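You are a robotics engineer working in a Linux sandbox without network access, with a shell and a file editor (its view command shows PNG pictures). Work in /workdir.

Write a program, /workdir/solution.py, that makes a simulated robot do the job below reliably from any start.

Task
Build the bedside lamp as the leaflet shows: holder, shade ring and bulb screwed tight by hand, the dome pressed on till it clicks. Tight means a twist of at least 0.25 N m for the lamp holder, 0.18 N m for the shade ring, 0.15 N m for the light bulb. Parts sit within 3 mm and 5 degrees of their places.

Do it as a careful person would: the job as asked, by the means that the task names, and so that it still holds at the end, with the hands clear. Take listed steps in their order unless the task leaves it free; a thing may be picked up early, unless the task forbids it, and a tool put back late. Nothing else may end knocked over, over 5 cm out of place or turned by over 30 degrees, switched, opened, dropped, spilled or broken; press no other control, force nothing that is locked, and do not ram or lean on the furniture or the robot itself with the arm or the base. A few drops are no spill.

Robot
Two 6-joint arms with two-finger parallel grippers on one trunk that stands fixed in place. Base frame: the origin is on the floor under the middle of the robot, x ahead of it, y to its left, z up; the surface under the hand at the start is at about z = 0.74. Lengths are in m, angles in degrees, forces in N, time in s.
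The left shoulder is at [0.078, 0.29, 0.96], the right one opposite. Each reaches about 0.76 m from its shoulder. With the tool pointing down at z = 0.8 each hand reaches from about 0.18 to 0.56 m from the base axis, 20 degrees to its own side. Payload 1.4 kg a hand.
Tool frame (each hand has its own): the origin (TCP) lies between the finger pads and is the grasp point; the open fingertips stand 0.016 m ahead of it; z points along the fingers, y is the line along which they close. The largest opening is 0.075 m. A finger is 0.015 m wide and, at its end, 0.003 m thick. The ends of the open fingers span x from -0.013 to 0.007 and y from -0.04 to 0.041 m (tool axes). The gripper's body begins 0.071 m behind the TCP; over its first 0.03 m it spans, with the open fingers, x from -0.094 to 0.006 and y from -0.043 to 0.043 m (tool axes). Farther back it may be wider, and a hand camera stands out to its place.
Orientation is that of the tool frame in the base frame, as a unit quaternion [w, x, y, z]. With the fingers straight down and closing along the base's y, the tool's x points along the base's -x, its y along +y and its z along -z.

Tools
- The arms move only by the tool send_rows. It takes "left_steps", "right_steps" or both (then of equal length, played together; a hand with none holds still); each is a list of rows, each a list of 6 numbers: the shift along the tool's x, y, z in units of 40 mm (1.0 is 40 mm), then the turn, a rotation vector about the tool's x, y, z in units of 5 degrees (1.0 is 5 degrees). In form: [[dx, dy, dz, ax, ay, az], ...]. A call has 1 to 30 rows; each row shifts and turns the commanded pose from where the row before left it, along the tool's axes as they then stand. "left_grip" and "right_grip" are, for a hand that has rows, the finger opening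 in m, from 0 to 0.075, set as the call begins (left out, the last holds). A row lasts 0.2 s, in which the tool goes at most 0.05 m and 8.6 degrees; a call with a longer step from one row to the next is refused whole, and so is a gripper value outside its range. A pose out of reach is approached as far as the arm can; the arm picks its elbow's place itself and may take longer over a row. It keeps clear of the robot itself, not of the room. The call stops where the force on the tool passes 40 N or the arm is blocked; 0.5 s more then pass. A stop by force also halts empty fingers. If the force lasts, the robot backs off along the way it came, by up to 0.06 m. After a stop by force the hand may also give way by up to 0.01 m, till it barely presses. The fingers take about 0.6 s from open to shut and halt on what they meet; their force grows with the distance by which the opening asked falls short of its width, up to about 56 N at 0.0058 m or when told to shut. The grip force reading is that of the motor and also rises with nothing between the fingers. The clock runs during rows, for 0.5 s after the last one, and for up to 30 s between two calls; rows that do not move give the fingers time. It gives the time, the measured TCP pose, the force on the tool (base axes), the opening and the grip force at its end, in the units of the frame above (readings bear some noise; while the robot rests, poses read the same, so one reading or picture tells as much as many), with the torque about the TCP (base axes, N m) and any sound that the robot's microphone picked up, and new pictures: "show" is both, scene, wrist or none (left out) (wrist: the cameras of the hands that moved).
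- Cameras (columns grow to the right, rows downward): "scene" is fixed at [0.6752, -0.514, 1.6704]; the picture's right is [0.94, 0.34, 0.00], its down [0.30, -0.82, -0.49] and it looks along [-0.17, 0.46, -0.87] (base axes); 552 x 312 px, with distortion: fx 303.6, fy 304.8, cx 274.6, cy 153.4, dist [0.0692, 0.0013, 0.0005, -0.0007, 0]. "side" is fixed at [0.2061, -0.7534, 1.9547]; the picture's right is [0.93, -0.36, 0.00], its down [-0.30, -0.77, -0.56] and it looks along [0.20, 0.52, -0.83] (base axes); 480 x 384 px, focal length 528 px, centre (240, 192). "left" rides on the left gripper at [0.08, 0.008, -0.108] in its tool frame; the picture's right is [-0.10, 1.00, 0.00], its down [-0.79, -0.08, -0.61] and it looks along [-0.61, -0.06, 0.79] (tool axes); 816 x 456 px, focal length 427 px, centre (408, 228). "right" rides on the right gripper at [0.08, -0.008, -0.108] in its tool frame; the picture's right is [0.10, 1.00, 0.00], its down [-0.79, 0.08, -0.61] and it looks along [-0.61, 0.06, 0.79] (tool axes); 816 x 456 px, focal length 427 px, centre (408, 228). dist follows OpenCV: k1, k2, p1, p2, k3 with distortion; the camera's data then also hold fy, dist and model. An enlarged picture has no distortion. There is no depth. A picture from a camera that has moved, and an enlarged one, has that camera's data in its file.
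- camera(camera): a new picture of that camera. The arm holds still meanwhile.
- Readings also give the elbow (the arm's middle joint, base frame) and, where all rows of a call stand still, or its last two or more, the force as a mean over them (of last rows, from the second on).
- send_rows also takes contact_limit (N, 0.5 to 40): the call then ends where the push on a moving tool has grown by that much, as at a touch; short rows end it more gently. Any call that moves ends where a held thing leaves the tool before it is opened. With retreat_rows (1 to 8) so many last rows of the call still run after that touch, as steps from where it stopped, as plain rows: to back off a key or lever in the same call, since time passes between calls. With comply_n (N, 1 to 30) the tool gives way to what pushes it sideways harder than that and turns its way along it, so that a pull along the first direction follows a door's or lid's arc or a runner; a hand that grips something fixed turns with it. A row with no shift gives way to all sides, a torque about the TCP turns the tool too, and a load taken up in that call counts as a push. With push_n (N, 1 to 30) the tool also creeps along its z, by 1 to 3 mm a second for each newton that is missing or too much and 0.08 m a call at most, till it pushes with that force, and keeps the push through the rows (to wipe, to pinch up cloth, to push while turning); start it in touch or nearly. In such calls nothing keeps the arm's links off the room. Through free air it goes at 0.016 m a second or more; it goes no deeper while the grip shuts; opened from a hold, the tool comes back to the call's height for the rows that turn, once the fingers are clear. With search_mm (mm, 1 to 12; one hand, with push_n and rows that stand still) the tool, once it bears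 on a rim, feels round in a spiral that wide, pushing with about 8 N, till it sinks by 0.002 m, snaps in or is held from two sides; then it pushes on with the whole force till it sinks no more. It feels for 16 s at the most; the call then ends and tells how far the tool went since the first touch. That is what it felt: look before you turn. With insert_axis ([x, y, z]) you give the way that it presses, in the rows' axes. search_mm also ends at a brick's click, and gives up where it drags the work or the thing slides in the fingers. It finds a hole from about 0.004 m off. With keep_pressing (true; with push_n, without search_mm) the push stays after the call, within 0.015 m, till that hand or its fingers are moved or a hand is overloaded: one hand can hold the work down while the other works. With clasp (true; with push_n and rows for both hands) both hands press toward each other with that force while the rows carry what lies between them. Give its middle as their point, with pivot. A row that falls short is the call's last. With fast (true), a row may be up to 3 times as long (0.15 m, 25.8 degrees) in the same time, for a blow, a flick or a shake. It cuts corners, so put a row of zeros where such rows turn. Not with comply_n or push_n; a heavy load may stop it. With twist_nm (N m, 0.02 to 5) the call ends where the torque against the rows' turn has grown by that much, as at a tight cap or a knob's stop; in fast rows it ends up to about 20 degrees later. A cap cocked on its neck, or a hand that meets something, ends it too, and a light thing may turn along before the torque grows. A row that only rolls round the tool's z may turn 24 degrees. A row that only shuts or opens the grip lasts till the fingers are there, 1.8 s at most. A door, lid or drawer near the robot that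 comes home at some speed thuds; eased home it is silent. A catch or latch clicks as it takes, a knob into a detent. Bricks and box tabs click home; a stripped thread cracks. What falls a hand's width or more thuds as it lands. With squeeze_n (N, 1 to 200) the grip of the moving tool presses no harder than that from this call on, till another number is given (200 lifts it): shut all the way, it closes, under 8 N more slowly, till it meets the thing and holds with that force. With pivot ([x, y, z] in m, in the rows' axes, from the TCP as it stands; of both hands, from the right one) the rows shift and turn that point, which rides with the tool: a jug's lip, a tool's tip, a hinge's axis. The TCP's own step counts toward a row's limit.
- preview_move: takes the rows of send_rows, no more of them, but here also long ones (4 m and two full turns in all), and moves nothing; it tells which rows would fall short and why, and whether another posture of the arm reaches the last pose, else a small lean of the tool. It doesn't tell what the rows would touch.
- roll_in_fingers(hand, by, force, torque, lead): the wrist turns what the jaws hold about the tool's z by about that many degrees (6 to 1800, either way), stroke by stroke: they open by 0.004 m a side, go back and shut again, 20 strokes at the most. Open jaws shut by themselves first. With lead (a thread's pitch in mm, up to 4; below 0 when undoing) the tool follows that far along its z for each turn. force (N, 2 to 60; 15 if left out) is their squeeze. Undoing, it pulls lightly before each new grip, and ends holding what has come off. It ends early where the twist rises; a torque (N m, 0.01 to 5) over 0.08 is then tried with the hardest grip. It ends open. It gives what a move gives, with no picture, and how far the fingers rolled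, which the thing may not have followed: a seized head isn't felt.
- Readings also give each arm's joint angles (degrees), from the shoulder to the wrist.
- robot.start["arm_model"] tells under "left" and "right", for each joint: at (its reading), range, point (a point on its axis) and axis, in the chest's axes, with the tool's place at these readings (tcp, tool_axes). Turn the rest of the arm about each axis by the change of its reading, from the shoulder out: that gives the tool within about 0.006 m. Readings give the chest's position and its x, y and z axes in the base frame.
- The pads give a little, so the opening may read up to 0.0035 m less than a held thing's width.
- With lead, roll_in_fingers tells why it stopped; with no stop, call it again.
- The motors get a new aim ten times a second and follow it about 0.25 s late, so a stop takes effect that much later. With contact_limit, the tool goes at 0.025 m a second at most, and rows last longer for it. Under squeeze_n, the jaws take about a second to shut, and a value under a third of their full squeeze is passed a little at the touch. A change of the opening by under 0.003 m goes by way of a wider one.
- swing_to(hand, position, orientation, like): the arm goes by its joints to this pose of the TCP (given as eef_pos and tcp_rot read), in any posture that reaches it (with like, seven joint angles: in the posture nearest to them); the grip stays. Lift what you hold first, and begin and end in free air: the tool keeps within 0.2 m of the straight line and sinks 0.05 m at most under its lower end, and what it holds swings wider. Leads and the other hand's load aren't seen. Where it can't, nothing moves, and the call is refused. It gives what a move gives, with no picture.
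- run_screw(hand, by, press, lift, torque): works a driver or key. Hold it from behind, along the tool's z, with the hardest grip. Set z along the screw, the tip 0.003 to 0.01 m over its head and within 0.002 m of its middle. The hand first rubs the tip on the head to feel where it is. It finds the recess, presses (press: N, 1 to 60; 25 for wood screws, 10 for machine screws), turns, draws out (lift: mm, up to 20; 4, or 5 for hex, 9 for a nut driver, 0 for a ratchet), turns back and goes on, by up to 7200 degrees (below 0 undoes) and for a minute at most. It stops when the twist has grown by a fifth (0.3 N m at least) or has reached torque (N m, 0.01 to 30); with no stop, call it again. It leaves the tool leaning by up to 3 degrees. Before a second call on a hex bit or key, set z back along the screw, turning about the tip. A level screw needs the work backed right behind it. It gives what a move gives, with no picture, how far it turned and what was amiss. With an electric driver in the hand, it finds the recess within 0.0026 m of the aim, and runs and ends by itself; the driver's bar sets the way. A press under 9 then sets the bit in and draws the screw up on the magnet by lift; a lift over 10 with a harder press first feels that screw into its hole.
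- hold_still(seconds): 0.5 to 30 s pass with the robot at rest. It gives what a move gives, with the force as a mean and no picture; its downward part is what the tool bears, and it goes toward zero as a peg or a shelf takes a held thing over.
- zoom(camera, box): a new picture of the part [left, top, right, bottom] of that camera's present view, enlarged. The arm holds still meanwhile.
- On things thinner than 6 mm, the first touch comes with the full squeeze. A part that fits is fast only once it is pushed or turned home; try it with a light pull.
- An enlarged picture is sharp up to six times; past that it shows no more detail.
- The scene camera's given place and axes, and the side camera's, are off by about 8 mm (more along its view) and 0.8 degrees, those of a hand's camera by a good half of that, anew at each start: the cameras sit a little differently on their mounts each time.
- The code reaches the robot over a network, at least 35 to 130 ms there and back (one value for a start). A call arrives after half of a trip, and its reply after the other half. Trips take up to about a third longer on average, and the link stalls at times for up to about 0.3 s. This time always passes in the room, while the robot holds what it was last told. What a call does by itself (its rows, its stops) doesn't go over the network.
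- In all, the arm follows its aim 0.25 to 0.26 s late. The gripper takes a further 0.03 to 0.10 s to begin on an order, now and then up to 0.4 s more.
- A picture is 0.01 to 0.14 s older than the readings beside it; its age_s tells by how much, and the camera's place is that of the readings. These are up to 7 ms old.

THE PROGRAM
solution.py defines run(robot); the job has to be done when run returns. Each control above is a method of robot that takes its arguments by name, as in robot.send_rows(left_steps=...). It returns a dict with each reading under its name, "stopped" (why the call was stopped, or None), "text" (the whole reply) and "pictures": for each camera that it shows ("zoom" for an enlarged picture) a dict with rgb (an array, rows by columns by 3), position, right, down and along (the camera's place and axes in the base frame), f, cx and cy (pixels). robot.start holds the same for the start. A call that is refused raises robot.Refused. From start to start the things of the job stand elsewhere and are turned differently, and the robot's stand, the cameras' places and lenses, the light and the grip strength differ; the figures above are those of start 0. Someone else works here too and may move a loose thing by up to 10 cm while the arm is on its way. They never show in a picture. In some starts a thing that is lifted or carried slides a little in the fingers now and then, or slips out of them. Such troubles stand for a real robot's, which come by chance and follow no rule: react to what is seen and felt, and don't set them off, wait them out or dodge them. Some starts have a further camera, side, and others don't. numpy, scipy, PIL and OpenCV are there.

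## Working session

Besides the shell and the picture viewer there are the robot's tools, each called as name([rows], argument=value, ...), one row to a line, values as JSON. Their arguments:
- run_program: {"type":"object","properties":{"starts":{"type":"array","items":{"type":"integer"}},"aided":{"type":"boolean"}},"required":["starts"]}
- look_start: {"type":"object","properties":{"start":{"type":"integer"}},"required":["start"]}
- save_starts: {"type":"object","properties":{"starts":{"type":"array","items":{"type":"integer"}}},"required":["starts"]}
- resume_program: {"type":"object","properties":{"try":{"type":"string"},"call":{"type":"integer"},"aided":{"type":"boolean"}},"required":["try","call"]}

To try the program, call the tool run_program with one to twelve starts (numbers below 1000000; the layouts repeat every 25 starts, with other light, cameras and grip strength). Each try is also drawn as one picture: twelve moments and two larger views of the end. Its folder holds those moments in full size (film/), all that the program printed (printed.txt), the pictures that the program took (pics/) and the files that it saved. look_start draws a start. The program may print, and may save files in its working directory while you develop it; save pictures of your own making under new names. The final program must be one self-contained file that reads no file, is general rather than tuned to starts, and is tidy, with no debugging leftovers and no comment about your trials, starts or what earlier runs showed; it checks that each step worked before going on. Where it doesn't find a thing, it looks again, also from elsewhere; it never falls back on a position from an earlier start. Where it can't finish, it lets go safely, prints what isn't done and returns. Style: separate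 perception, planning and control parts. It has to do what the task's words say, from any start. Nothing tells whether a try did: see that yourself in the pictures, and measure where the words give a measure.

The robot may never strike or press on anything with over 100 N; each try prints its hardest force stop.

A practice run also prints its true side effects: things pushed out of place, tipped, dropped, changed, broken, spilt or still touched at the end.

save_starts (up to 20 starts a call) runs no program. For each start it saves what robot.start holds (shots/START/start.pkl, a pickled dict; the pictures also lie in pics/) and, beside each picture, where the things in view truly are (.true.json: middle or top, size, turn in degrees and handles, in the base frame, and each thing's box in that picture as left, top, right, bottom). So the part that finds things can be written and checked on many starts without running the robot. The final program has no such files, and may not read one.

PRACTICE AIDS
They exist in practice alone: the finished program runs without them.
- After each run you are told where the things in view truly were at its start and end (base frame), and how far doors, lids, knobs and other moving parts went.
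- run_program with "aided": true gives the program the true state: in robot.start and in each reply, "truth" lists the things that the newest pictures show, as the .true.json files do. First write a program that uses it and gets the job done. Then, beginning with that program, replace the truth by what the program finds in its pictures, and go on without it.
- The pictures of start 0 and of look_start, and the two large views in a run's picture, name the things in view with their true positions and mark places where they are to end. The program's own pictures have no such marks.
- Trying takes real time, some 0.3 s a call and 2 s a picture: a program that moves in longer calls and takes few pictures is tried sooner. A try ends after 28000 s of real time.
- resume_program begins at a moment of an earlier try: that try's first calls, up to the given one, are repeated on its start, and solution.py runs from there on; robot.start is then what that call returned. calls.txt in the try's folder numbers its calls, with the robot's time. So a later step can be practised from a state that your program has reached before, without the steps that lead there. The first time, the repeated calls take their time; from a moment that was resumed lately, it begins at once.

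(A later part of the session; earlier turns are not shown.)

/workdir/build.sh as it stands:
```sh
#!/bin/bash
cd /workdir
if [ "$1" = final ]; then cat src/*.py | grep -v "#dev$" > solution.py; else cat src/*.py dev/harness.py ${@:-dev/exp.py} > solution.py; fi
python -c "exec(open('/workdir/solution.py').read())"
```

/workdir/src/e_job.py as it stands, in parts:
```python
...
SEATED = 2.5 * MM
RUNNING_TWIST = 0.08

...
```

```bash
cd /workdir; sed -i '/^TIGHT_MARGIN = 0.1$/,+2d' src/e_job.py; sed -i 's/^RUNNING_TWIST = 0.08$/RUNNING_TWIST = 0.08\nTIGHT_MARGIN = 0.1/' src/e_job.py; tail -16 src/e_job.py; ./build.sh; cat src/b_see.py
```

```text
                except (Trouble, self.robot.Refused) as trouble:
                    print("Step %d (%s): %s." % (step.number, step.name, trouble))
                    on_trouble(self, step, trouble)  #dev
            else:
                return STEPS[step.number - 1:]
        return []


def run(robot):
    job = Job(robot)
    undone = job.build()
    try:
        job.free_hands((undone or STEPS[-1:])[0], keep=False)
    except (Trouble, robot.Refused) as trouble:
        print("The hands are not clear: %s." % trouble)
    print("Not done: " + ", ".join(step.name for step in undone) + "." if undone else "The lamp is built.")


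# ======================================================================================
# Perception
# ======================================================================================

class Rig:
    """An arm and its hand camera, with the errors that have been learnt about them.

    A posture is a pair of rows: the joint readings, and how far each joint's play is taken up (-1 to 1).
    The errors are the joints' offsets, play and flex under gravity, and a shift and a turn each of the base and the camera's mount.
    """

    OFFSETS, PLAY, FLEX, BASE, MOUNT = (slice(first, first + 6) for first in range(0, 30, 6))

    def __init__(self, start, side):
        self.side = side
        self.chain = Chain(start["arm_model"][side], start["chest position"], start["chest axes"])
        tcp, tool = self.chain.pose(self.chain.measured(start, side))
        picture = start["pictures"][side]
        self.eye = (picture["position"] - tcp) @ tool
        self.eye_axes = tool.T @ picture_axes(picture)
        units = np.array([DEG] * 18 + [MM] * 3 + [DEG] * 3 + [MM] * 3 + [DEG] * 3)
        self.expected = units * np.ravel([(0, 0.3, 0, 0, 0, 0), (-0.18, -0.09, -0.02, -0.05, -0.08, -0.08), (0, 1.2, 0.2, 3.3, 4.7, 0),
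                                          (0, 0, -2, 0, -0.9, 0), (0, 0, 0, 0, 0, 0)])
        self.spread = units * np.ravel([(0.5, 0.4, 0.4, 4, 4, 4), (0.02,) * 6, (0.01, 0.3, 0.5, 1, 1.3, 0.01),
                                        (15, 8, 5, 0.25, 0.4, 0.01), (4, 4, 4, 0.4, 0.4, 0.4)])
        self.errors = self.expected.copy()

    @property
    def base(self):
        return self.chain.points[0] + self.errors[self.BASE][:3]

    def bend(self, links, errors):
        """How far the hand's weight bends each joint."""
        tcp, _, points, axes = self.chain.frames(links)
        return (np.cross(UP, (points[..., 5:, :] + tcp[..., None, :]) / 2 - points) * axes).sum(-1) * errors[self.FLEX]

    def frames(self, joints, errors=None):
        """Like Chain.frames, for joint readings, in the room."""
        errors = self.errors if errors is None else errors
        links, lean = joints + errors[self.OFFSETS], turn(errors[self.BASE][3:])
        tcp, tool, points, axes = self.chain.frames(links + self.bend(links, errors))
        shift = self.chain.points[0] + errors[self.BASE][:3] - lean @ self.chain.points[0]
        return tcp @ lean.T + shift, lean @ tool, points @ lean.T + shift, axes @ lean.T

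    def tool(self, posture, errors=None):
        errors = self.errors if errors is None else errors
        return self.frames(posture[..., 0, :] + posture[..., 1, :] * errors[self.PLAY], errors)[:2]

    def camera(self, posture, errors=None):
        errors = self.errors if errors is None else errors
        position, rotation = self.tool(posture, errors)
        rotation = rotation @ turn(errors[self.MOUNT][3:])
        return position + rotation @ (self.eye + errors[self.MOUNT][:3]), rotation @ self.eye_axes

    def solve(self, position, rotation, seed=None):
        """Joint readings that put the tool at a pose, and their least distance from a joint limit (below 0: out of reach)."""
        offsets, lean = self.errors[self.OFFSETS], turn(self.errors[self.BASE][3:])
        links, reached = self.chain.solve((position - self.base) @ lean + self.chain.points[0], lean.T @ rotation, None if seed is None else seed + offsets)
        joints = links - self.bend(links, self.errors) - offsets
        room = np.minimum(joints - self.chain.limits[0], self.chain.limits[1] - joints).min(-1)
        return joints, np.where(reached, room, -1.0)


def picture_axes(picture):
    return turn(turn_vector(np.stack([picture["right"], picture["down"], picture["along"]], 1)))


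def sample(image, pixels):
    pixels = pixels.astype(np.float32)
    return cv2.remap(image, pixels[..., 0], pixels[..., 1], cv2.INTER_LINEAR, borderMode=cv2.BORDER_REPLICATE)


class View:
    """A picture with its camera. A hand camera's view also knows the arm's posture and the fingers' opening."""

    def __init__(self, picture, rig=None, posture=None, opening=None):
        self.rgb, self.focal = picture["rgb"], picture["f"]
        self.centre = np.array([picture["cx"], picture["cy"]]) - 0.5
        if "dist" in picture:
            lens = np.array([[self.focal, 0, self.centre[0]], [0, picture["fy"], self.centre[1]], [0, 0, 1]])
            ideal = np.array([[self.focal, 0, self.centre[0]], [0, self.focal, self.centre[1]], [0, 0, 1]])
            self.rgb = cv2.undistort(self.rgb, lens, np.array(picture["dist"]), None, ideal)
        self.image = cv2.GaussianBlur(self.rgb.astype(np.float32), (0, 0), 0.7) + 12
        self.size = np.array(self.rgb.shape[1::-1])
        self.position, self.axes = np.array(picture["position"], float), picture_axes(picture)
        self.rig, self.posture, self.opening, self.blinds = rig, posture, opening, []
        self.refresh()

    def refresh(self):
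        """Takes over the rig's latest calibration."""
        if self.rig:
            self.position, self.axes = self.rig.camera(self.posture)
            self.tool = self.rig.tool(self.posture)
            self.blinds = [Gripper(self.tool, self.opening, 0.8 * MM, [RACKS])]

    def local(self, points):
        return (points - self.position) @ self.axes

    def project(self, points):
        local = self.local(points)
        return local[..., :2] / np.maximum(local[..., 2:], 1e-3) * self.focal + self.centre

    def shows(self, points, others=()):
        """Which points lie in the picture and behind neither the fingers nor the other things."""
        pixels = self.project(points)
        seen = (pixels > 2).all(1) & (pixels < self.size - 3).all(1) & (self.local(points)[:, 2] > 0.02)
        for other in [*self.blinds, *others]:
            if seen.any():
                seen[seen] = ~other.hides(points[seen], self.position)
        return seen

    def across(self, normals):
        return unit((normals @ self.axes)[:, :2])

    def outline(self, thing, others=(), spacing=3.0):
        """Points on the edges that a thing would show, and the edges' normals in the picture."""
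        axes = thing.axes
        points, normals = thing.shape.edges((self.position - thing.position) @ axes)
        points, normals = points @ axes.T + thing.position, normals @ axes.T
        kept = np.unique((self.project(points) // spacing) @ [1, 5000], return_index=True)[1]
        kept = kept[self.shows(points[kept], others)]
        return points[kept], self.across(normals[kept])

    def leverage(self, points, normals):
        """How far each edge moves in the picture, along its normal, for a shift of its point."""
        local = self.local(points)
        slope = -(normals * local[:, :2]).sum(1, keepdims=True) / local[:, 2:]
        return np.hstack([normals, slope]) * self.focal / local[:, 2:] @ self.axes.T

    def contrast(self, points, normals, reach):
        """Slope of the picture, and its brightness, at each whole pixel from -reach to reach along the normals."""
        line = self.project(points)[:, None] + np.arange(-reach - 1, reach + 2)[:, None] * normals[:, None]
        total = sum(sample(self.image, line + aside * normals[:, None, ::-1] * [-1, 1]) for aside in (-1, 0, 1))
        return length(total[:, 2:] - total[:, :-2]) / 2, total[:, 1:-1].mean(2)

    def seek(self, points, normals, reach):
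        """Offset in pixels of the likeliest edge near each point, and how much to trust it (0 to 1)."""
        reach = int(np.ceil(reach)) + 1
        slope, brightness = self.contrast(points, normals, reach)
        strength, offsets = (slope / brightness)[:, 1:-1], np.arange(1 - reach, reach)
        crest = (slope[:, 1:-1] >= slope[:, :-2]) & (slope[:, 1:-1] >= slope[:, 2:])
        merit = crest * np.minimum(strength, 0.08 + 0.1 * strength) * np.exp(-2 * (offsets / reach) ** 2)
        best, fine, _ = peaks(slope, merit)
        return offsets[best] + fine, np.clip(strength[np.arange(len(best)), best] / 0.04, 0, 1) ** 2 * (merit.max(1) > 0)


def peaks(slope, merit):
    """For each row: the inner column of the highest merit, the slope's crest relative to it, and the slope there."""
    best = merit.argmax(1)
    before, peak, after = (slope[np.arange(len(best)), best + k] for k in range(3))
    return best, np.clip(0.5 * (before - after) / np.minimum(before - 2 * peak + after, -1e-6), -0.5, 0.5), peak


def robust_step(jacobian, offsets, trust, scale, prior, pull):
    """Least-squares step that discounts outliers; prior is a precision, pull the step that it wants."""
    step = np.zeros(len(prior))
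    for _ in range(6):
        weight = trust / (1 + ((offsets - jacobian @ step) / scale) ** 2) ** 2
        information = jacobian.T @ (jacobian * weight[:, None])
        step = np.linalg.solve(information + prior, jacobian.T @ (weight * offsets) + prior @ pull)
    return step, information


class Fit:
    """Things that move as one, fitted to the edges in a view.

    spread tells how far they may be from where they are thought to be (x, y, z), and tilt how far they may lean.
    point is where the first thing's axis is found at the pivot's height, and covariance how sure that is.
    support is the share of the outline that was found, out of count points.
    """

    def __init__(self, view, things, spread, others=(), tilt=1e-5, pivot=None):
        self.view, self.things, self.others = view, list(things), list(others)
        self.pivot = things[0].shape.height / 2 if pivot is None else pivot
        self.support, self.count = 0.0, 0
        spread = np.concatenate([np.broadcast_to(spread, 3), [tilt] * 3])
        prior, self.covariance = np.diag(spread ** -2), np.diag(spread[:3] ** 2)
        start, upright = self.point, self.thing.axis
        if not self.trace():
            return
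        self.shift(np.concatenate([self.search(spread[:3]), np.zeros(3)]))
        sway = np.clip(2 * tilt * things[0].shape.radius * view.focal / length(start - view.position), 4, 14)
        for reach, afresh in ((sway, True), (0.7 * sway, False), (0.5 * sway, False), (2, True), (2, False)):
            if afresh and not self.trace():
                return
            lever = view.leverage(self.points, self.normals)
            jacobian = np.hstack([lever, np.cross(self.points - self.point, lever)])
            offsets, trust = view.seek(self.points, self.normals, reach)
            pull = np.concatenate([start - self.point, np.cross(self.thing.axis, upright)])
            step, information = robust_step(jacobian, offsets, trust, max(0.3 * reach, 0.7), prior, pull)
            self.shift(step)
        self.count, self.covariance = len(offsets), np.linalg.inv(information + prior)[:3, :3]
        self.support = np.mean((np.abs(offsets - jacobian @ step) < 1) & (trust > 0.2))

    @property
    def thing(self):
        return self.things[0]

    @property
    def point(self):
        return self.thing.at(self.pivot)

    def trace(self):
        outlines = [self.view.outline(thing, [t for t in self.things if t is not thing] + self.others) for thing in self.things]
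        self.points, self.normals = (np.concatenate(column) for column in zip(*outlines))
        return len(self.points) >= 8

    def shift(self, step):
        pivot, rotation = self.point, turn(step[3:])
        self.points = pivot + step[:3] + (self.points - pivot) @ rotation.T
        self.things = [t.moved(pivot + step[:3] + rotation @ (t.position - pivot), rotation @ t.axis) for t in self.things]

    def search(self, spread):
        """The shift, out to three spreads, that lays most of the outline on edges."""
        lever = self.view.leverage(self.points, self.normals) * spread
        ways = np.linalg.svd(lever, full_matrices=False)[2]
        pixels = np.abs(lever @ ways.T).max(0)
        fineness = max(1.5, pixels.max() / 6)
        steps = grid(*[np.arange(-count, count + 1) * fineness / size for size in pixels + 1e-6 for count in [int(3 * size / fineness)]])
        steps = steps[length(steps) < 3.01]
        reach = int(3 * length(pixels)) + 2
        strength = np.minimum(np.divide(*self.view.contrast(self.points, self.normals, reach)), 0.08)
        strength = cv2.GaussianBlur(strength, (0, 0), 0.6 * fineness, sigmaY=0.01)
        merit = strength[np.arange(len(lever)), np.rint(steps @ ways @ lever.T).astype(int) + reach].mean(1)
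        return steps[(merit * (1 - 0.02 * length(steps) ** 2)).argmax()] @ ways * spread


def fit_in_hand(view, load, others, pivot=None):
    """Fits a part in its own hand's view; it may have slid, or swung about the line between the fingers."""
    best = Fit(view, [load], 0.8 * MM, others, 2 * DEG, pivot)
    tcp, tool = view.tool
    for swing in (0, 8, -8, 16, -16, 26, -26):
        if best.support > 0.66:
            break
        rotation = turn(tool[:, 1] * swing * DEG)
        fit = Fit(view, [load.moved(tcp + rotation @ (load.position - tcp), rotation @ load.axis)], 3.5 * MM, others, 4 * DEG, pivot)
        best = fit if fit.support > best.support + 0.04 else best
    return best


class Estimate:
    """A place that is known ever better as sightings of it come in."""

    def __init__(self, point, spread):
        self.point, self.covariance = point, np.eye(3) * spread ** 2

    def blur(self, spread):
        self.covariance = self.covariance + np.eye(3) * spread ** 2

    def sight(self, origin, first, second):
        """Takes in that the place lies from the origin as the second fit's point lies from the first's."""
        ray = unit(first.point - first.view.position)
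        noise = first.covariance + second.covariance + np.eye(3) * (0.2 * MM) ** 2 + np.outer(ray, ray) * (2 * MM) ** 2
        gain = self.covariance @ np.linalg.inv(self.covariance + noise)
        self.point = self.point + gain @ (origin + second.point - first.point - self.point)
        self.covariance = self.covariance - gain @ self.covariance

    @property
    def doubt(self):
        """The level direction in which the place is least sure, as long as the spread there."""
        variances, ways = np.linalg.eigh(self.covariance[:2, :2])
        return np.append(ways[:, 1], 0) * np.sqrt(variances[1])


def find_fingers(rig, views):
    """Learns how the hand camera sits on its mount from the dark outline of the open fingers. Gives the share found."""
    image = np.median([view.image.mean(2) for view in views], 0).astype(np.float32)
    counts = (14, 12, 3, 2, 6, 6, 6, 6)
    sides = np.repeat(np.diff(FINGER_OUTLINE, axis=0), counts, 0)
    shares = np.concatenate([(np.arange(count) + 0.5) / count for count in counts])[:, None]
    finger = np.repeat(FINGER_OUTLINE[:-1], counts, 0) + shares * sides + [0, OPEN / 2, 0]
    points, sides = np.vstack([finger, finger * [1, -1, 1]]), np.vstack([sides, sides * [-1, 1, -1]])

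    def project(points, mount):
        local = (points @ turn(mount[..., 3:]) - rig.eye - mount[..., None, :3]) @ rig.eye_axes
        return local[..., :2] / local[..., 2:] * views[0].focal + views[0].centre

    def outward(mount):
        return unit(project(points + 0.01 * sides, mount) - project(points, mount))[:, ::-1] * [-1, 1]

    mounts = np.pad(grid(*[np.arange(-16, 17, 1.25) * MM] * 3), ((0, 0), (0, 3)))
    smooth, pixels, normals = cv2.GaussianBlur(np.log(image), (0, 0), 1.5), project(points, mounts), 2.5 * outward(np.zeros(6))
    mount = mounts[np.clip(sample(smooth, pixels + normals) - sample(smooth, pixels - normals), -0.1, 0.25).sum(1).argmax()]
    prior = np.diag(np.repeat([8 * MM, 0.6 * DEG], 3) ** -2)
    for reach in (5, 4, 3, 2, 2):
        pixels, normals, offsets = project(points, mount), outward(mount), np.arange(-reach - 2, reach + 3)
        profile = sample(image, pixels[:, None] + offsets[:, None] * normals[:, None])
        slope = (profile[:, 2:] - profile[:, :-2]) / 2
        best, fine, height = peaks(slope, slope[:, 1:-1] * np.exp(-0.5 * (offsets[2:-2] / reach) ** 2))
        found, trust = offsets[2:-2][best] + fine, np.clip(height / profile.mean(1) / 0.04, 0, 1) ** 2 * (pixels[:, 1] < 395)
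        jacobian = ((project(points, mount + np.eye(6) * 1e-6) - pixels) * normals).sum(2).T / 1e-6
        mount = mount + robust_step(jacobian, found, trust, 0.3 * reach, prior, -mount)[0]
    rig.errors[Rig.MOUNT] = rig.expected[Rig.MOUNT] = mount
    rig.spread[Rig.MOUNT] = np.repeat([0.35 * MM, 0.15 * DEG], 3)
    return np.mean((np.abs(found) < 1) & (trust > 0.2))


def edge_maps(view, blur):
    """How much of an edge there is round each pixel, for each of eight directions of its normal."""
    gx, gy = (cv2.Sobel(np.log(view.image), cv2.CV_32F, *order) / 8 for order in ((1, 0), (0, 1)))
    maps = []
    for c, s, _ in (heading(angle).astype(np.float32) for angle in np.arange(8) * np.pi / 8):
        directed = np.minimum(length(gx * c + gy * s), 0.1) - np.minimum(length(gy * c - gx * s), 0.1)
        maps.append(cv2.GaussianBlur(np.maximum(directed, 0), (0, 0), blur))
    return np.array(maps)


def edge_kinds(normals):
    return np.round(bearing(normals) / np.pi * 8).astype(int) % 8


def align_view(view, things):
    """Moves a badly placed view until the things' outlines lie on its edges."""
    points, normals = (np.concatenate(column) for column in zip(*(view.outline(thing, spacing=9) for thing in things)))
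    if len(points) < 20:
        return
    sway = np.arange(-10, 10.1, 0.5)
    turns = turn(np.stack(np.meshgrid(sway, sway, np.arange(-7.5, 7.6, 1.5)), -1).reshape(-1, 3) * DEG)
    maps, kinds, local, merit = edge_maps(view, 3), edge_kinds(normals), view.local(points), []
    for batch in np.array_split(turns, 40):
        turned = local @ batch
        pixels = (turned[..., :2] / turned[..., 2:] * view.focal + view.centre).round().astype(int)
        inside = (pixels >= 0).all(-1) & (pixels < view.size).all(-1)
        pixels = np.clip(pixels, 0, view.size - 1)
        merit.append((maps[kinds, pixels[..., 1], pixels[..., 0]] * inside).sum(1))
    position, axes = view.position, view.axes
    view.axes = axes @ turns[np.concatenate(merit).argmax()]
    prior = np.diag(1 / np.repeat([0.02, 0.1], 3) ** 2)
    for reach in (14, 10, 7, 5, 3):
        points, normals = (np.concatenate(column) for column in zip(*(view.outline(thing) for thing in things)))
        lever = view.leverage(points, normals)
        pull = np.concatenate([position - view.position, turn_vector(axes @ view.axes.T)])
        step = robust_step(-np.hstack([lever, np.cross(points - view.position, lever)]), *view.seek(points, normals, reach),
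                           0.25 * reach, prior, pull)[0]
        view.position, view.axes = view.position + step[:3], turn(step[3:]) @ view.axes


def mosaic(tiles):
    """One picture out of enlarged pictures from the same place."""
    focal = np.mean([tile["f"] for tile in tiles])
    corners = np.array([(np.array([[0, 0], tile["rgb"].shape[1::-1]]) - [tile["cx"], tile["cy"]]) * focal / tile["f"] for tile in tiles])
    first = corners.min((0, 1))
    size = (corners.max((0, 1)) - first).astype(int)
    rgb = np.zeros((size[1], size[0], 3), np.uint8)
    for tile, corner in zip(tiles, corners[:, 0] - first):
        scale = focal / tile["f"]
        warp = np.column_stack([np.eye(2) * scale, corner + (scale - 1) / 2])
        cv2.warpAffine(tile["rgb"], warp, tuple(size), rgb, cv2.INTER_CUBIC, cv2.BORDER_TRANSPARENT)
    return {**tiles[0], "rgb": rgb, "f": focal, "cx": -first[0], "cy": -first[1]}


# Mean and spread of each material's colour beside the table's: logarithms of green, of red over green and of blue over green.
COLOURS = {"table": ((0, 0, 0), (0.3, 0.025, 0.03)), "grey": ((-0.2, -0.07, 0.12), (0.35, 0.035, 0.05)),
           "dark": ((-0.95, -0.04, 0.07), (0.6, 0.05, 0.07)), "brass": ((-0.25, 0.16, -0.75), (0.5, 0.09, 0.33)),
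           "wood": ((-0.3, 0.18, -0.24), (0.4, 0.07, 0.11)), "green": ((-0.28, -0.22, -0.12), (0.45, 0.08, 0.11)),
           "pale": ((0.35, -0.05, 0.05), (0.4, 0.03, 0.04))}


def workspace(bases, spacing):
    """Shifts from the origin to places on the table that an arm may reach."""
    places = grid(np.arange(0.2, 0.82, spacing), np.arange(-0.72, 0.72, spacing), [0.0])
    return places[length(places[:, None, :2] - np.array(bases)[:, :2]).min(1) < 0.76]


class Finder:
    """Searches one view for things that rest on the table."""

    def __init__(self, view, bases):
        places = workspace(bases, 4 * MM)
        self.view, self.places, self.table = view, places[view.shows(places + UP * (TABLE + 0.01))], 0
        middle = self.places[(np.abs(self.places[:, 1]) < 0.45) & (self.places[:, 0] < 0.65)]
        if len(middle):
            self.table = np.median(self.tints(self.read(view.image, middle + UP * TABLE)), 0)

    def read(self, image, points, *layer):
        column, row = np.moveaxis(np.clip(self.view.project(points) + 0.5, 0, self.view.size - 1).astype(int), -1, 0)
        return image[(*layer, row, column)]

    def tints(self, pixels):
        return np.log(pixels - 6) @ np.float32([[0, 1, 0], [1, -1, -1], [0, 0, 1]]) - self.table

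    def likeness(self, pixels, colour):
        """How much more each pixel is like a material than like the table or like nothing known (0 to 1)."""
        tints = self.tints(pixels)
        own, table = (np.exp(-0.5 * length((tints - mean) / spread) ** 2) for mean, spread in np.float32([COLOURS[colour], COLOURS["table"]]))
        return own / (0.05 + np.maximum(own, table))

    def scan(self, model, likeness, edges):
        """Places where colour and edges suit a model that stands over the origin, as (merit, thing)."""
        spots = model.cloud[np.linspace(0, len(model.shape.cloud) - 1, 14).astype(int)]
        tint = self.read(likeness, spots + self.places[:, None]).mean(1)
        places, tint = self.places[tint > 0.3], tint[tint > 0.3]
        apart = tint - 0.6 * self.read(likeness, 2 * spots - model.middle + places[:, None]).mean(1)
        cells, hits = (places[:, :2] // 0.05) @ [1, 100], []
        for cell in list(dict.fromkeys(cells[np.argsort(-apart)]))[:16]:
            near = places[cells == cell]
            points, normals = self.view.outline(model.shifted(near.mean(0)), spacing=4)
            if len(points) > 15:
                merit = self.read(edges, points + (near - near.mean(0))[:, None], edge_kinds(normals)).mean(1) * tint[cells == cell] ** 0.5
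                hits.append((merit.max(), model.shifted(near[merit.argmax()])))
        return hits

    def candidates(self, wanted, known):
        """Things that the view seems to show, for each list of models."""
        edges, found, unclaimed = edge_maps(self.view, 2.2), [], np.ones(self.view.size[::-1], np.float32)
        for thing in known:
            if thing.name not in ("foot", "stand") and self.view.local(thing.cloud)[:, 2].min() > 0.02:
                cv2.fillConvexPoly(unclaimed, cv2.convexHull(self.view.project(thing.cloud).astype(np.int32)), 0.5)
        for models in wanted:
            likeness = self.likeness(self.view.image, models[0].shape.colour) * unclaimed
            hits = sorted((hit for model in models for hit in self.scan(model, likeness, edges)), key=lambda hit: -hit[0])
            hits = [thing for _, thing in hits[:40] if stands_free(thing, known) and self.sees(thing, known)]
            found += [thing for merit, thing in (self.judge(hit, known) for hit in hits[:6]) if merit > 0.5]
        return found

    def sees(self, thing, known):
        return self.view.shows(thing.cloud[::3], known).mean() > 0.6

    def judge(self, thing, known):
        """Fits a thing that may be there. Gives its merit (about 0 to 1; a large fit is rarely chance) and the thing as fitted."""
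        lying = thing.axis[2] < 0.9
        fit = Fit(self.view, [thing], [2.5 * MM, 2.5 * MM, 1 * MM], known, 5 * DEG if lying else 1e-5)
        spots = fit.thing.cloud[self.view.shows(fit.thing.cloud, known)]
        if fit.count < 25 or not len(spots):
            return 0, thing
        found = on_table(thing.name, turn(UP * (bearing(fit.thing.axis) - bearing(thing.axis))) @ thing.axis) if lying else thing
        tint = self.likeness(self.read(self.view.image, spots), thing.shape.colour).mean()
        return fit.support * tint ** 0.4 * (thing.shape.radius / 0.02) ** 0.12, found.shifted((fit.thing.middle - found.middle) * [1, 1, 0])


def stands_free(thing, known):
    return all(length((thing.middle - other.middle)[:2]) > 0.7 * (thing.shape.radius + other.shape.radius)
               for other in known if {thing.name, other.name} != {"bulb", "stand"})


def credit(finders, thing, known):
    """How well the views that ought to show a thing bear it out (0 to 1); None if there are none."""
    merits = sorted(finder.judge(thing, known)[0] for finder in finders if finder.sees(thing, known))
    return np.mean(merits[len(merits) // 3:]) if merits else None


def find(finders, wanted, known):
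    """Finds a thing for each list of models, where it can."""
    names, found = [models[0].name for models in wanted], []
    for finder in finders + finders[:1]:
        missing, rated = {models[0].name: models for models in wanted if models[0].name in names}, []
        if not missing:
            break
        in_stand = [Thing("bulb", other.at(5 * MM)) for other in known + found if other.name == "stand" and "bulb" in names]
        for thing in in_stand + finder.candidates(missing.values(), known + found):
            if not any(other.name == thing.name and length(other.middle - thing.middle) < 3 * MM for _, other in rated):
                rated.append((credit(finders, thing, known + found) or 0, thing))
        for merit, thing in sorted(rated, key=lambda hit: -hit[0]):
            log('   cand', thing.name, round(merit, 2), thing.middle * 1000, thing.name in names and stands_free(thing, known + found) and finder.sees(thing, known + found)) if VERBOSE else 0  #dev
            if merit > 0.55 and thing.name in names and stands_free(thing, known + found) and (thing in in_stand or finder.sees(thing, known + found)):
                names.remove(thing.name)
                found.append(thing)
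    return found


class Calibration:
    """Finds both rigs' errors and the places of the things on the table together, from all sightings."""

    def __init__(self, rigs):
        self.rigs = rigs
        self.sightings = {rig.side: [] for rig in rigs}
        self.guesses = {}

    def add(self, thing, fit):
        """Notes a fit of a thing that stands still."""
        view = fit.view
        self.guesses.setdefault(thing, thing.position.copy())
        seen = view.local(fit.thing.middle)
        ray, distance = unit(seen), length(seen)
        pixel = distance / view.focal
        depth = distance * (0.006 + 0.3 * pixel / thing.shape.radius)
        floor = np.eye(3) * ((0.3 * MM) ** 2 + (0.0015 * distance) ** 2) + np.outer(ray, ray) * depth ** 2
        covariance = view.axes.T @ fit.covariance @ view.axes + floor
        self.sightings[view.rig.side].append((thing, view.posture, seen, np.linalg.cholesky(np.linalg.inv(covariance)).T))

    def solve(self, rounds=3):
        things = list(self.guesses)
        count = len(self.rigs[0].errors)
        size = count * len(self.rigs)
        for _ in range(rounds):
            precision = np.concatenate([rig.spread for rig in self.rigs] + [[30 * MM] * 2 * len(things)]) ** -2
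            pull = np.concatenate([rig.expected - rig.errors for rig in self.rigs] + [(self.guesses[t] - t.position)[:2] for t in things])
            normal, wanted = np.diag(precision), precision * pull
            for number, rig in enumerate(self.rigs):
                if not self.sightings[rig.side]:
                    continue
                owners, postures, seen, whiten = zip(*self.sightings[rig.side])
                postures, seen, whiten = np.array(postures), np.array(seen), np.array(whiten)
                middles = np.array([thing.middle for thing in owners])

                def misses(errors):
                    position, axes = rig.camera(postures, errors)
                    return apply(whiten, apply(inverse(axes), middles - position) - seen)

                miss = misses(rig.errors)
                jacobian = np.zeros((len(owners), 3, len(precision)))
                for k, nudge in enumerate(np.eye(count) * 1e-6):
                    jacobian[..., count * number + k] = (misses(rig.errors + nudge) - miss) / 1e-6
                by_place = whiten @ inverse(rig.camera(postures)[1])
                for row, thing in enumerate(owners):
                    column = size + 2 * things.index(thing)
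                    jacobian[row, :, column:column + 2] = by_place[row, :, :2]
                scale = max(2.5, 1.5 * np.median(length(miss)))
                weight = np.repeat(1 / (1 + (length(miss) / scale) ** 2), 3)
                jacobian = jacobian.reshape(-1, len(precision))
                normal += jacobian.T @ (jacobian * weight[:, None])
                wanted -= jacobian.T @ (weight * miss.ravel())
            step = np.linalg.solve(normal, wanted)
            for number, rig in enumerate(self.rigs):
                rig.errors += step[count * number:count * (number + 1)]
            for thing, shift in zip(things, step[size:].reshape(-1, 2)):
                thing.position[:2] += shift
```

run_program(starts=[0,1,2,3], aided=true)

```text
start 0: the program ran to its end; ended at 1101 s after 673 calls; force stops 0; side effects: lamp ring is still touched; picture: runs/038_start0/film.png
truly, at the start (base frame, m): lamp foot middle [0.622, 0.121, 0.811], turned 14.0 degrees; foot cover middle [0.36, 0.1, 0.757], turned 83.0 degrees; brass collar middle [0.552, 0.283, 0.745], turned -154.0 degrees; wooden sleeve middle [0.516, 0.233, 0.76], turned 163.0 degrees; green bead middle [0.494, 0.093, 0.752], turned 42.0 degrees; brass collar middle [0.597, 0.344, 0.745], turned -72.0 degrees; dark spacer middle [0.328, -0.015, 0.745], turned 16.0 degrees; lamp shade middle [0.644, -0.146, 0.76], turned -93.0 degrees; lamp holder middle [0.339, -0.125, 0.762], turned -37.0 degrees; shade ring middle [0.494, -0.125, 0.748], turned -123.0 degrees; light bulb middle [0.451, -0.297, 0.778], turned 32.0 degrees; opal dome middle [0.621, -0.361, 0.778], turned 13.0 degrees; bulb stand middle [0.345, -0.22, 0.751], turned -90.0 degrees
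truly, at the end (base frame, m): lamp foot middle [0.45, -0.037, 0.811], turned 5.0 degrees; foot cover middle [0.45, -0.038, 0.759], turned 79.0 degrees; brass collar middle [0.449, -0.037, 0.856], turned 164.0 degrees; wooden sleeve middle [0.449, -0.037, 0.807], turned 135.0 degrees; green bead middle [0.449, -0.037, 0.839], turned 25.0 degrees; brass collar middle [0.45, -0.037, 0.781], turned -113.0 degrees; dark spacer middle [0.45, -0.037, 0.867], turned -3.0 degrees; lamp shade middle [0.449, -0.037, 0.908], turned -92.0 degrees; lamp holder middle [0.45, -0.037, 0.894], turned 15.0 degrees; shade ring middle [0.493, -0.126, 0.784], turned -122.0 degrees; light bulb middle [0.451, -0.297, 0.778], turned 32.0 degrees; opal dome middle [0.621, -0.361, 0.778], turned 13.0 degrees; bulb stand middle [0.345, -0.22, 0.751], turned -90.0 degrees; leaflet middle [0.846, 0.04, 0.873], turned -87.0 degrees
Step 9 (ring): the right arm has no free way.
Step 9 (ring): 0.0751 is not a number from 0 to 0.075.
Step 9 (ring): 0.0751 is not a number from 0 to 0.075.
Step 9 (ring): 0.0751 is not a number from 0 to 0.075.
Step 9 (ring): 0.0751 is not a number from 0 to 0.075.
The hands are not clear: 0.0751 is not a number from 0 to 0.075.
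Not done: ring, bulb, dome.

start 1: the program ran to its end; ended at 2085 s after 1181 calls; force stops 0; side effects: none; picture: runs/038_start1/film.png
truly, at the start (base frame, m): lamp foot middle [0.592, -0.075, 0.811], turned 105.0 degrees; foot cover middle [0.331, 0.02, 0.757], turned 34.0 degrees; brass collar middle [0.564, 0.245, 0.745], turned -131.0 degrees; wooden sleeve middle [0.368, 0.251, 0.76], turned 137.0 degrees; green bead middle [0.467, -0.102, 0.752], turned -67.0 degrees; brass collar middle [0.489, 0.049, 0.745], turned -70.0 degrees; dark spacer middle [0.447, 0.357, 0.745], turned -163.0 degrees; lamp shade middle [0.533, -0.24, 0.76], turned -82.0 degrees; lamp holder middle [0.351, -0.124, 0.762], turned 100.0 degrees; shade ring middle [0.402, -0.244, 0.748], turned -20.0 degrees; light bulb middle [0.299, -0.39, 0.778], turned 53.0 degrees; opal dome middle [0.445, -0.46, 0.778], turned -145.0 degrees; bulb stand middle [0.295, -0.27, 0.751], turned -90.0 degrees
truly, at the end (base frame, m): lamp foot middle [0.347, 0.081, 0.811], turned -102.0 degrees; foot cover middle [0.347, 0.081, 0.759], turned 130.0 degrees; brass collar middle [0.348, 0.081, 0.856], turned -156.0 degrees; wooden sleeve middle [0.347, 0.081, 0.807], turned 99.0 degrees; green bead middle [0.347, 0.081, 0.839], turned -58.0 degrees; brass collar middle [0.347, 0.081, 0.781], turned -58.0 degrees; dark spacer middle [0.348, 0.081, 0.867], turned 148.0 degrees; lamp shade middle [0.346, 0.081, 0.908], turned 53.0 degrees; lamp holder middle [0.347, 0.081, 0.894], turned -155.0 degrees; shade ring middle [0.347, 0.081, 0.899], turned 76.0 degrees; light bulb middle [0.347, 0.081, 0.94], turned 120.0 degrees; opal dome middle [0.445, -0.46, 0.778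], turned -145.0 degrees; bulb stand middle [0.295, -0.27, 0.751], turned -90.0 degrees
Step 2 (collar): the left arm has no free way.
Step 9 (ring): the left arm has no free way.
Step 10 (bulb): the left arm was stopped on its way.
Step 10 (bulb): the left arm was stopped on its way.
Step 10 (bulb): the left arm was stopped on its way.
Step 10 (bulb): the left arm was stopped on its way.
Step 10 (bulb): the left arm was stopped on its way.
too many troubles

start 2: the program ran to its end; ended at 671 s after 379 calls; force stops 0; side effects: none; picture: runs/038_start2/film.png
truly, at the start (base frame, m): lamp foot middle [0.594, -0.022, 0.811], turned 157.0 degrees; foot cover middle [0.331, 0.165, 0.757], turned 114.0 degrees; brass collar middle [0.528, 0.227, 0.745], turned 22.0 degrees; wooden sleeve middle [0.486, 0.173, 0.76], turned -12.0 degrees; green bead middle [0.458, 0.066, 0.752], turned -12.0 degrees; brass collar middle [0.378, 0.377, 0.745], turned 161.0 degrees; dark spacer middle [0.272, -0.02, 0.745], turned 55.0 degrees; lamp shade middle [0.564, -0.201, 0.76], turned 168.0 degrees; lamp holder middle [0.372, -0.111, 0.762], turned -141.0 degrees; shade ring middle [0.271, -0.123, 0.748], turned 176.0 degrees; light bulb middle [0.343, -0.389, 0.778], turned -60.0 degrees; opal dome middle [0.507, -0.436, 0.778], turned 37.0 degrees; bulb stand middle [0.295, -0.27, 0.751], turned -90.0 degrees
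truly, at the end (base frame, m): lamp foot middle [0.471, -0.049, 0.811], turned 46.0 degrees; foot cover middle [0.471, -0.05, 0.759], turned 90.0 degrees; brass collar middle [0.472, -0.049, 0.856], turned -2.0 degrees; wooden sleeve middle [0.472, -0.049, 0.807], turned -35.0 degrees; green bead middle [0.471, -0.049, 0.839], turned -13.0 degrees; brass collar middle [0.471, -0.049, 0.781], turned 111.0 degrees; dark spacer middle [0.471, -0.049, 0.867], turned 91.0 degrees; lamp shade middle [0.564, -0.201, 0.76], turned 168.0 degrees; lamp holder middle [0.471, -0.049, 0.899], turned 143.0 degrees; shade ring middle [0.271, -0.123, 0.748], turned 176.0 degrees; light bulb middle [0.343, -0.389, 0.778], turned -60.0 degrees; opal dome middle [0.507, -0.436, 0.778], turned 37.0 degrees; bulb stand middle [0.295, -0.27, 0.751], turned -90.0 degrees; leaflet middle [0.798, -0.06, 0.873], turned -93.0 degrees
Step 7 (holder): a pose is out of the right arm's reach.
Step 7 (holder): a pose is out of the right arm's reach.
Step 7 (holder): a pose is out of the right arm's reach.
Step 7 (holder): a pose is out of the right arm's reach.
Step 7 (holder): a pose is out of the right arm's reach.
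The hands are not clear: a pose is out of the right arm's reach.
Not done: holder, shade, ring, bulb, dome.

start 3: the program ran to its end; ended at 143 s after 47 calls; force stops 0; side effects: none; picture: runs/038_start3/film.png
truly, at the start (base frame, m): lamp foot middle [0.528, -0.125, 0.811], turned 144.0 degrees; foot cover middle [0.33, -0.024, 0.757], turned 19.0 degrees; brass collar middle [0.51, 0.252, 0.745], turned 152.0 degrees; wooden sleeve middle [0.325, 0.221, 0.76], turned 167.0 degrees; green bead middle [0.445, 0.136, 0.752], turned 41.0 degrees; brass collar middle [0.338, 0.137, 0.745], turned 44.0 degrees; dark spacer middle [0.494, 0.06, 0.745], turned 16.0 degrees; lamp shade middle [0.543, -0.347, 0.76], turned -44.0 degrees; lamp holder middle [0.373, -0.212, 0.762], turned 107.0 degrees; shade ring middle [0.372, -0.291, 0.748], turned -83.0 degrees; light bulb middle [0.242, -0.205, 0.778], turned -94.0 degrees; opal dome middle [0.331, -0.458, 0.778], turned -65.0 degrees; bulb stand middle [0.295, -0.27, 0.751], turned -90.0 degrees
truly, at the end (base frame, m): lamp foot middle [0.528, -0.125, 0.811], turned 144.0 degrees; foot cover middle [0.33, -0.024, 0.757], turned 19.0 degrees; brass collar middle [0.51, 0.252, 0.745], turned 152.0 degrees; wooden sleeve middle [0.325, 0.221, 0.76], turned 167.0 degrees; green bead middle [0.445, 0.136, 0.752], turned 41.0 degrees; brass collar middle [0.338, 0.137, 0.745], turned 44.0 degrees; dark spacer middle [0.494, 0.06, 0.745], turned 16.0 degrees; lamp shade middle [0.543, -0.347, 0.76], turned -44.0 degrees; lamp holder middle [0.373, -0.212, 0.762], turned 107.0 degrees; shade ring middle [0.372, -0.291, 0.748], turned -83.0 degrees; light bulb middle [0.242,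 -0.205, 0.778], turned -94.0 degrees; opal dome middle [0.331, -0.458, 0.778], turned -65.0 degrees; bulb stand middle [0.295, -0.27, 0.751], turned -90.0 degrees; leaflet middle [0.751, 0.004, 0.873], turned -89.0 degrees
Step 1 (cover): the foot is not where it was.
Step 1 (cover): 0.0751 is not a number from 0 to 0.075.
Step 1 (cover): 0.0751 is not a number from 0 to 0.075.
Step 1 (cover): 0.0751 is not a number from 0 to 0.075.
Step 1 (cover): 0.0751 is not a number from 0 to 0.075.
The hands are not clear: 0.0751 is not a number from 0 to 0.075.
Not done: cover, collar, sleeve, bead, collar, spacer, holder, shade, ring, bulb, dome.
```

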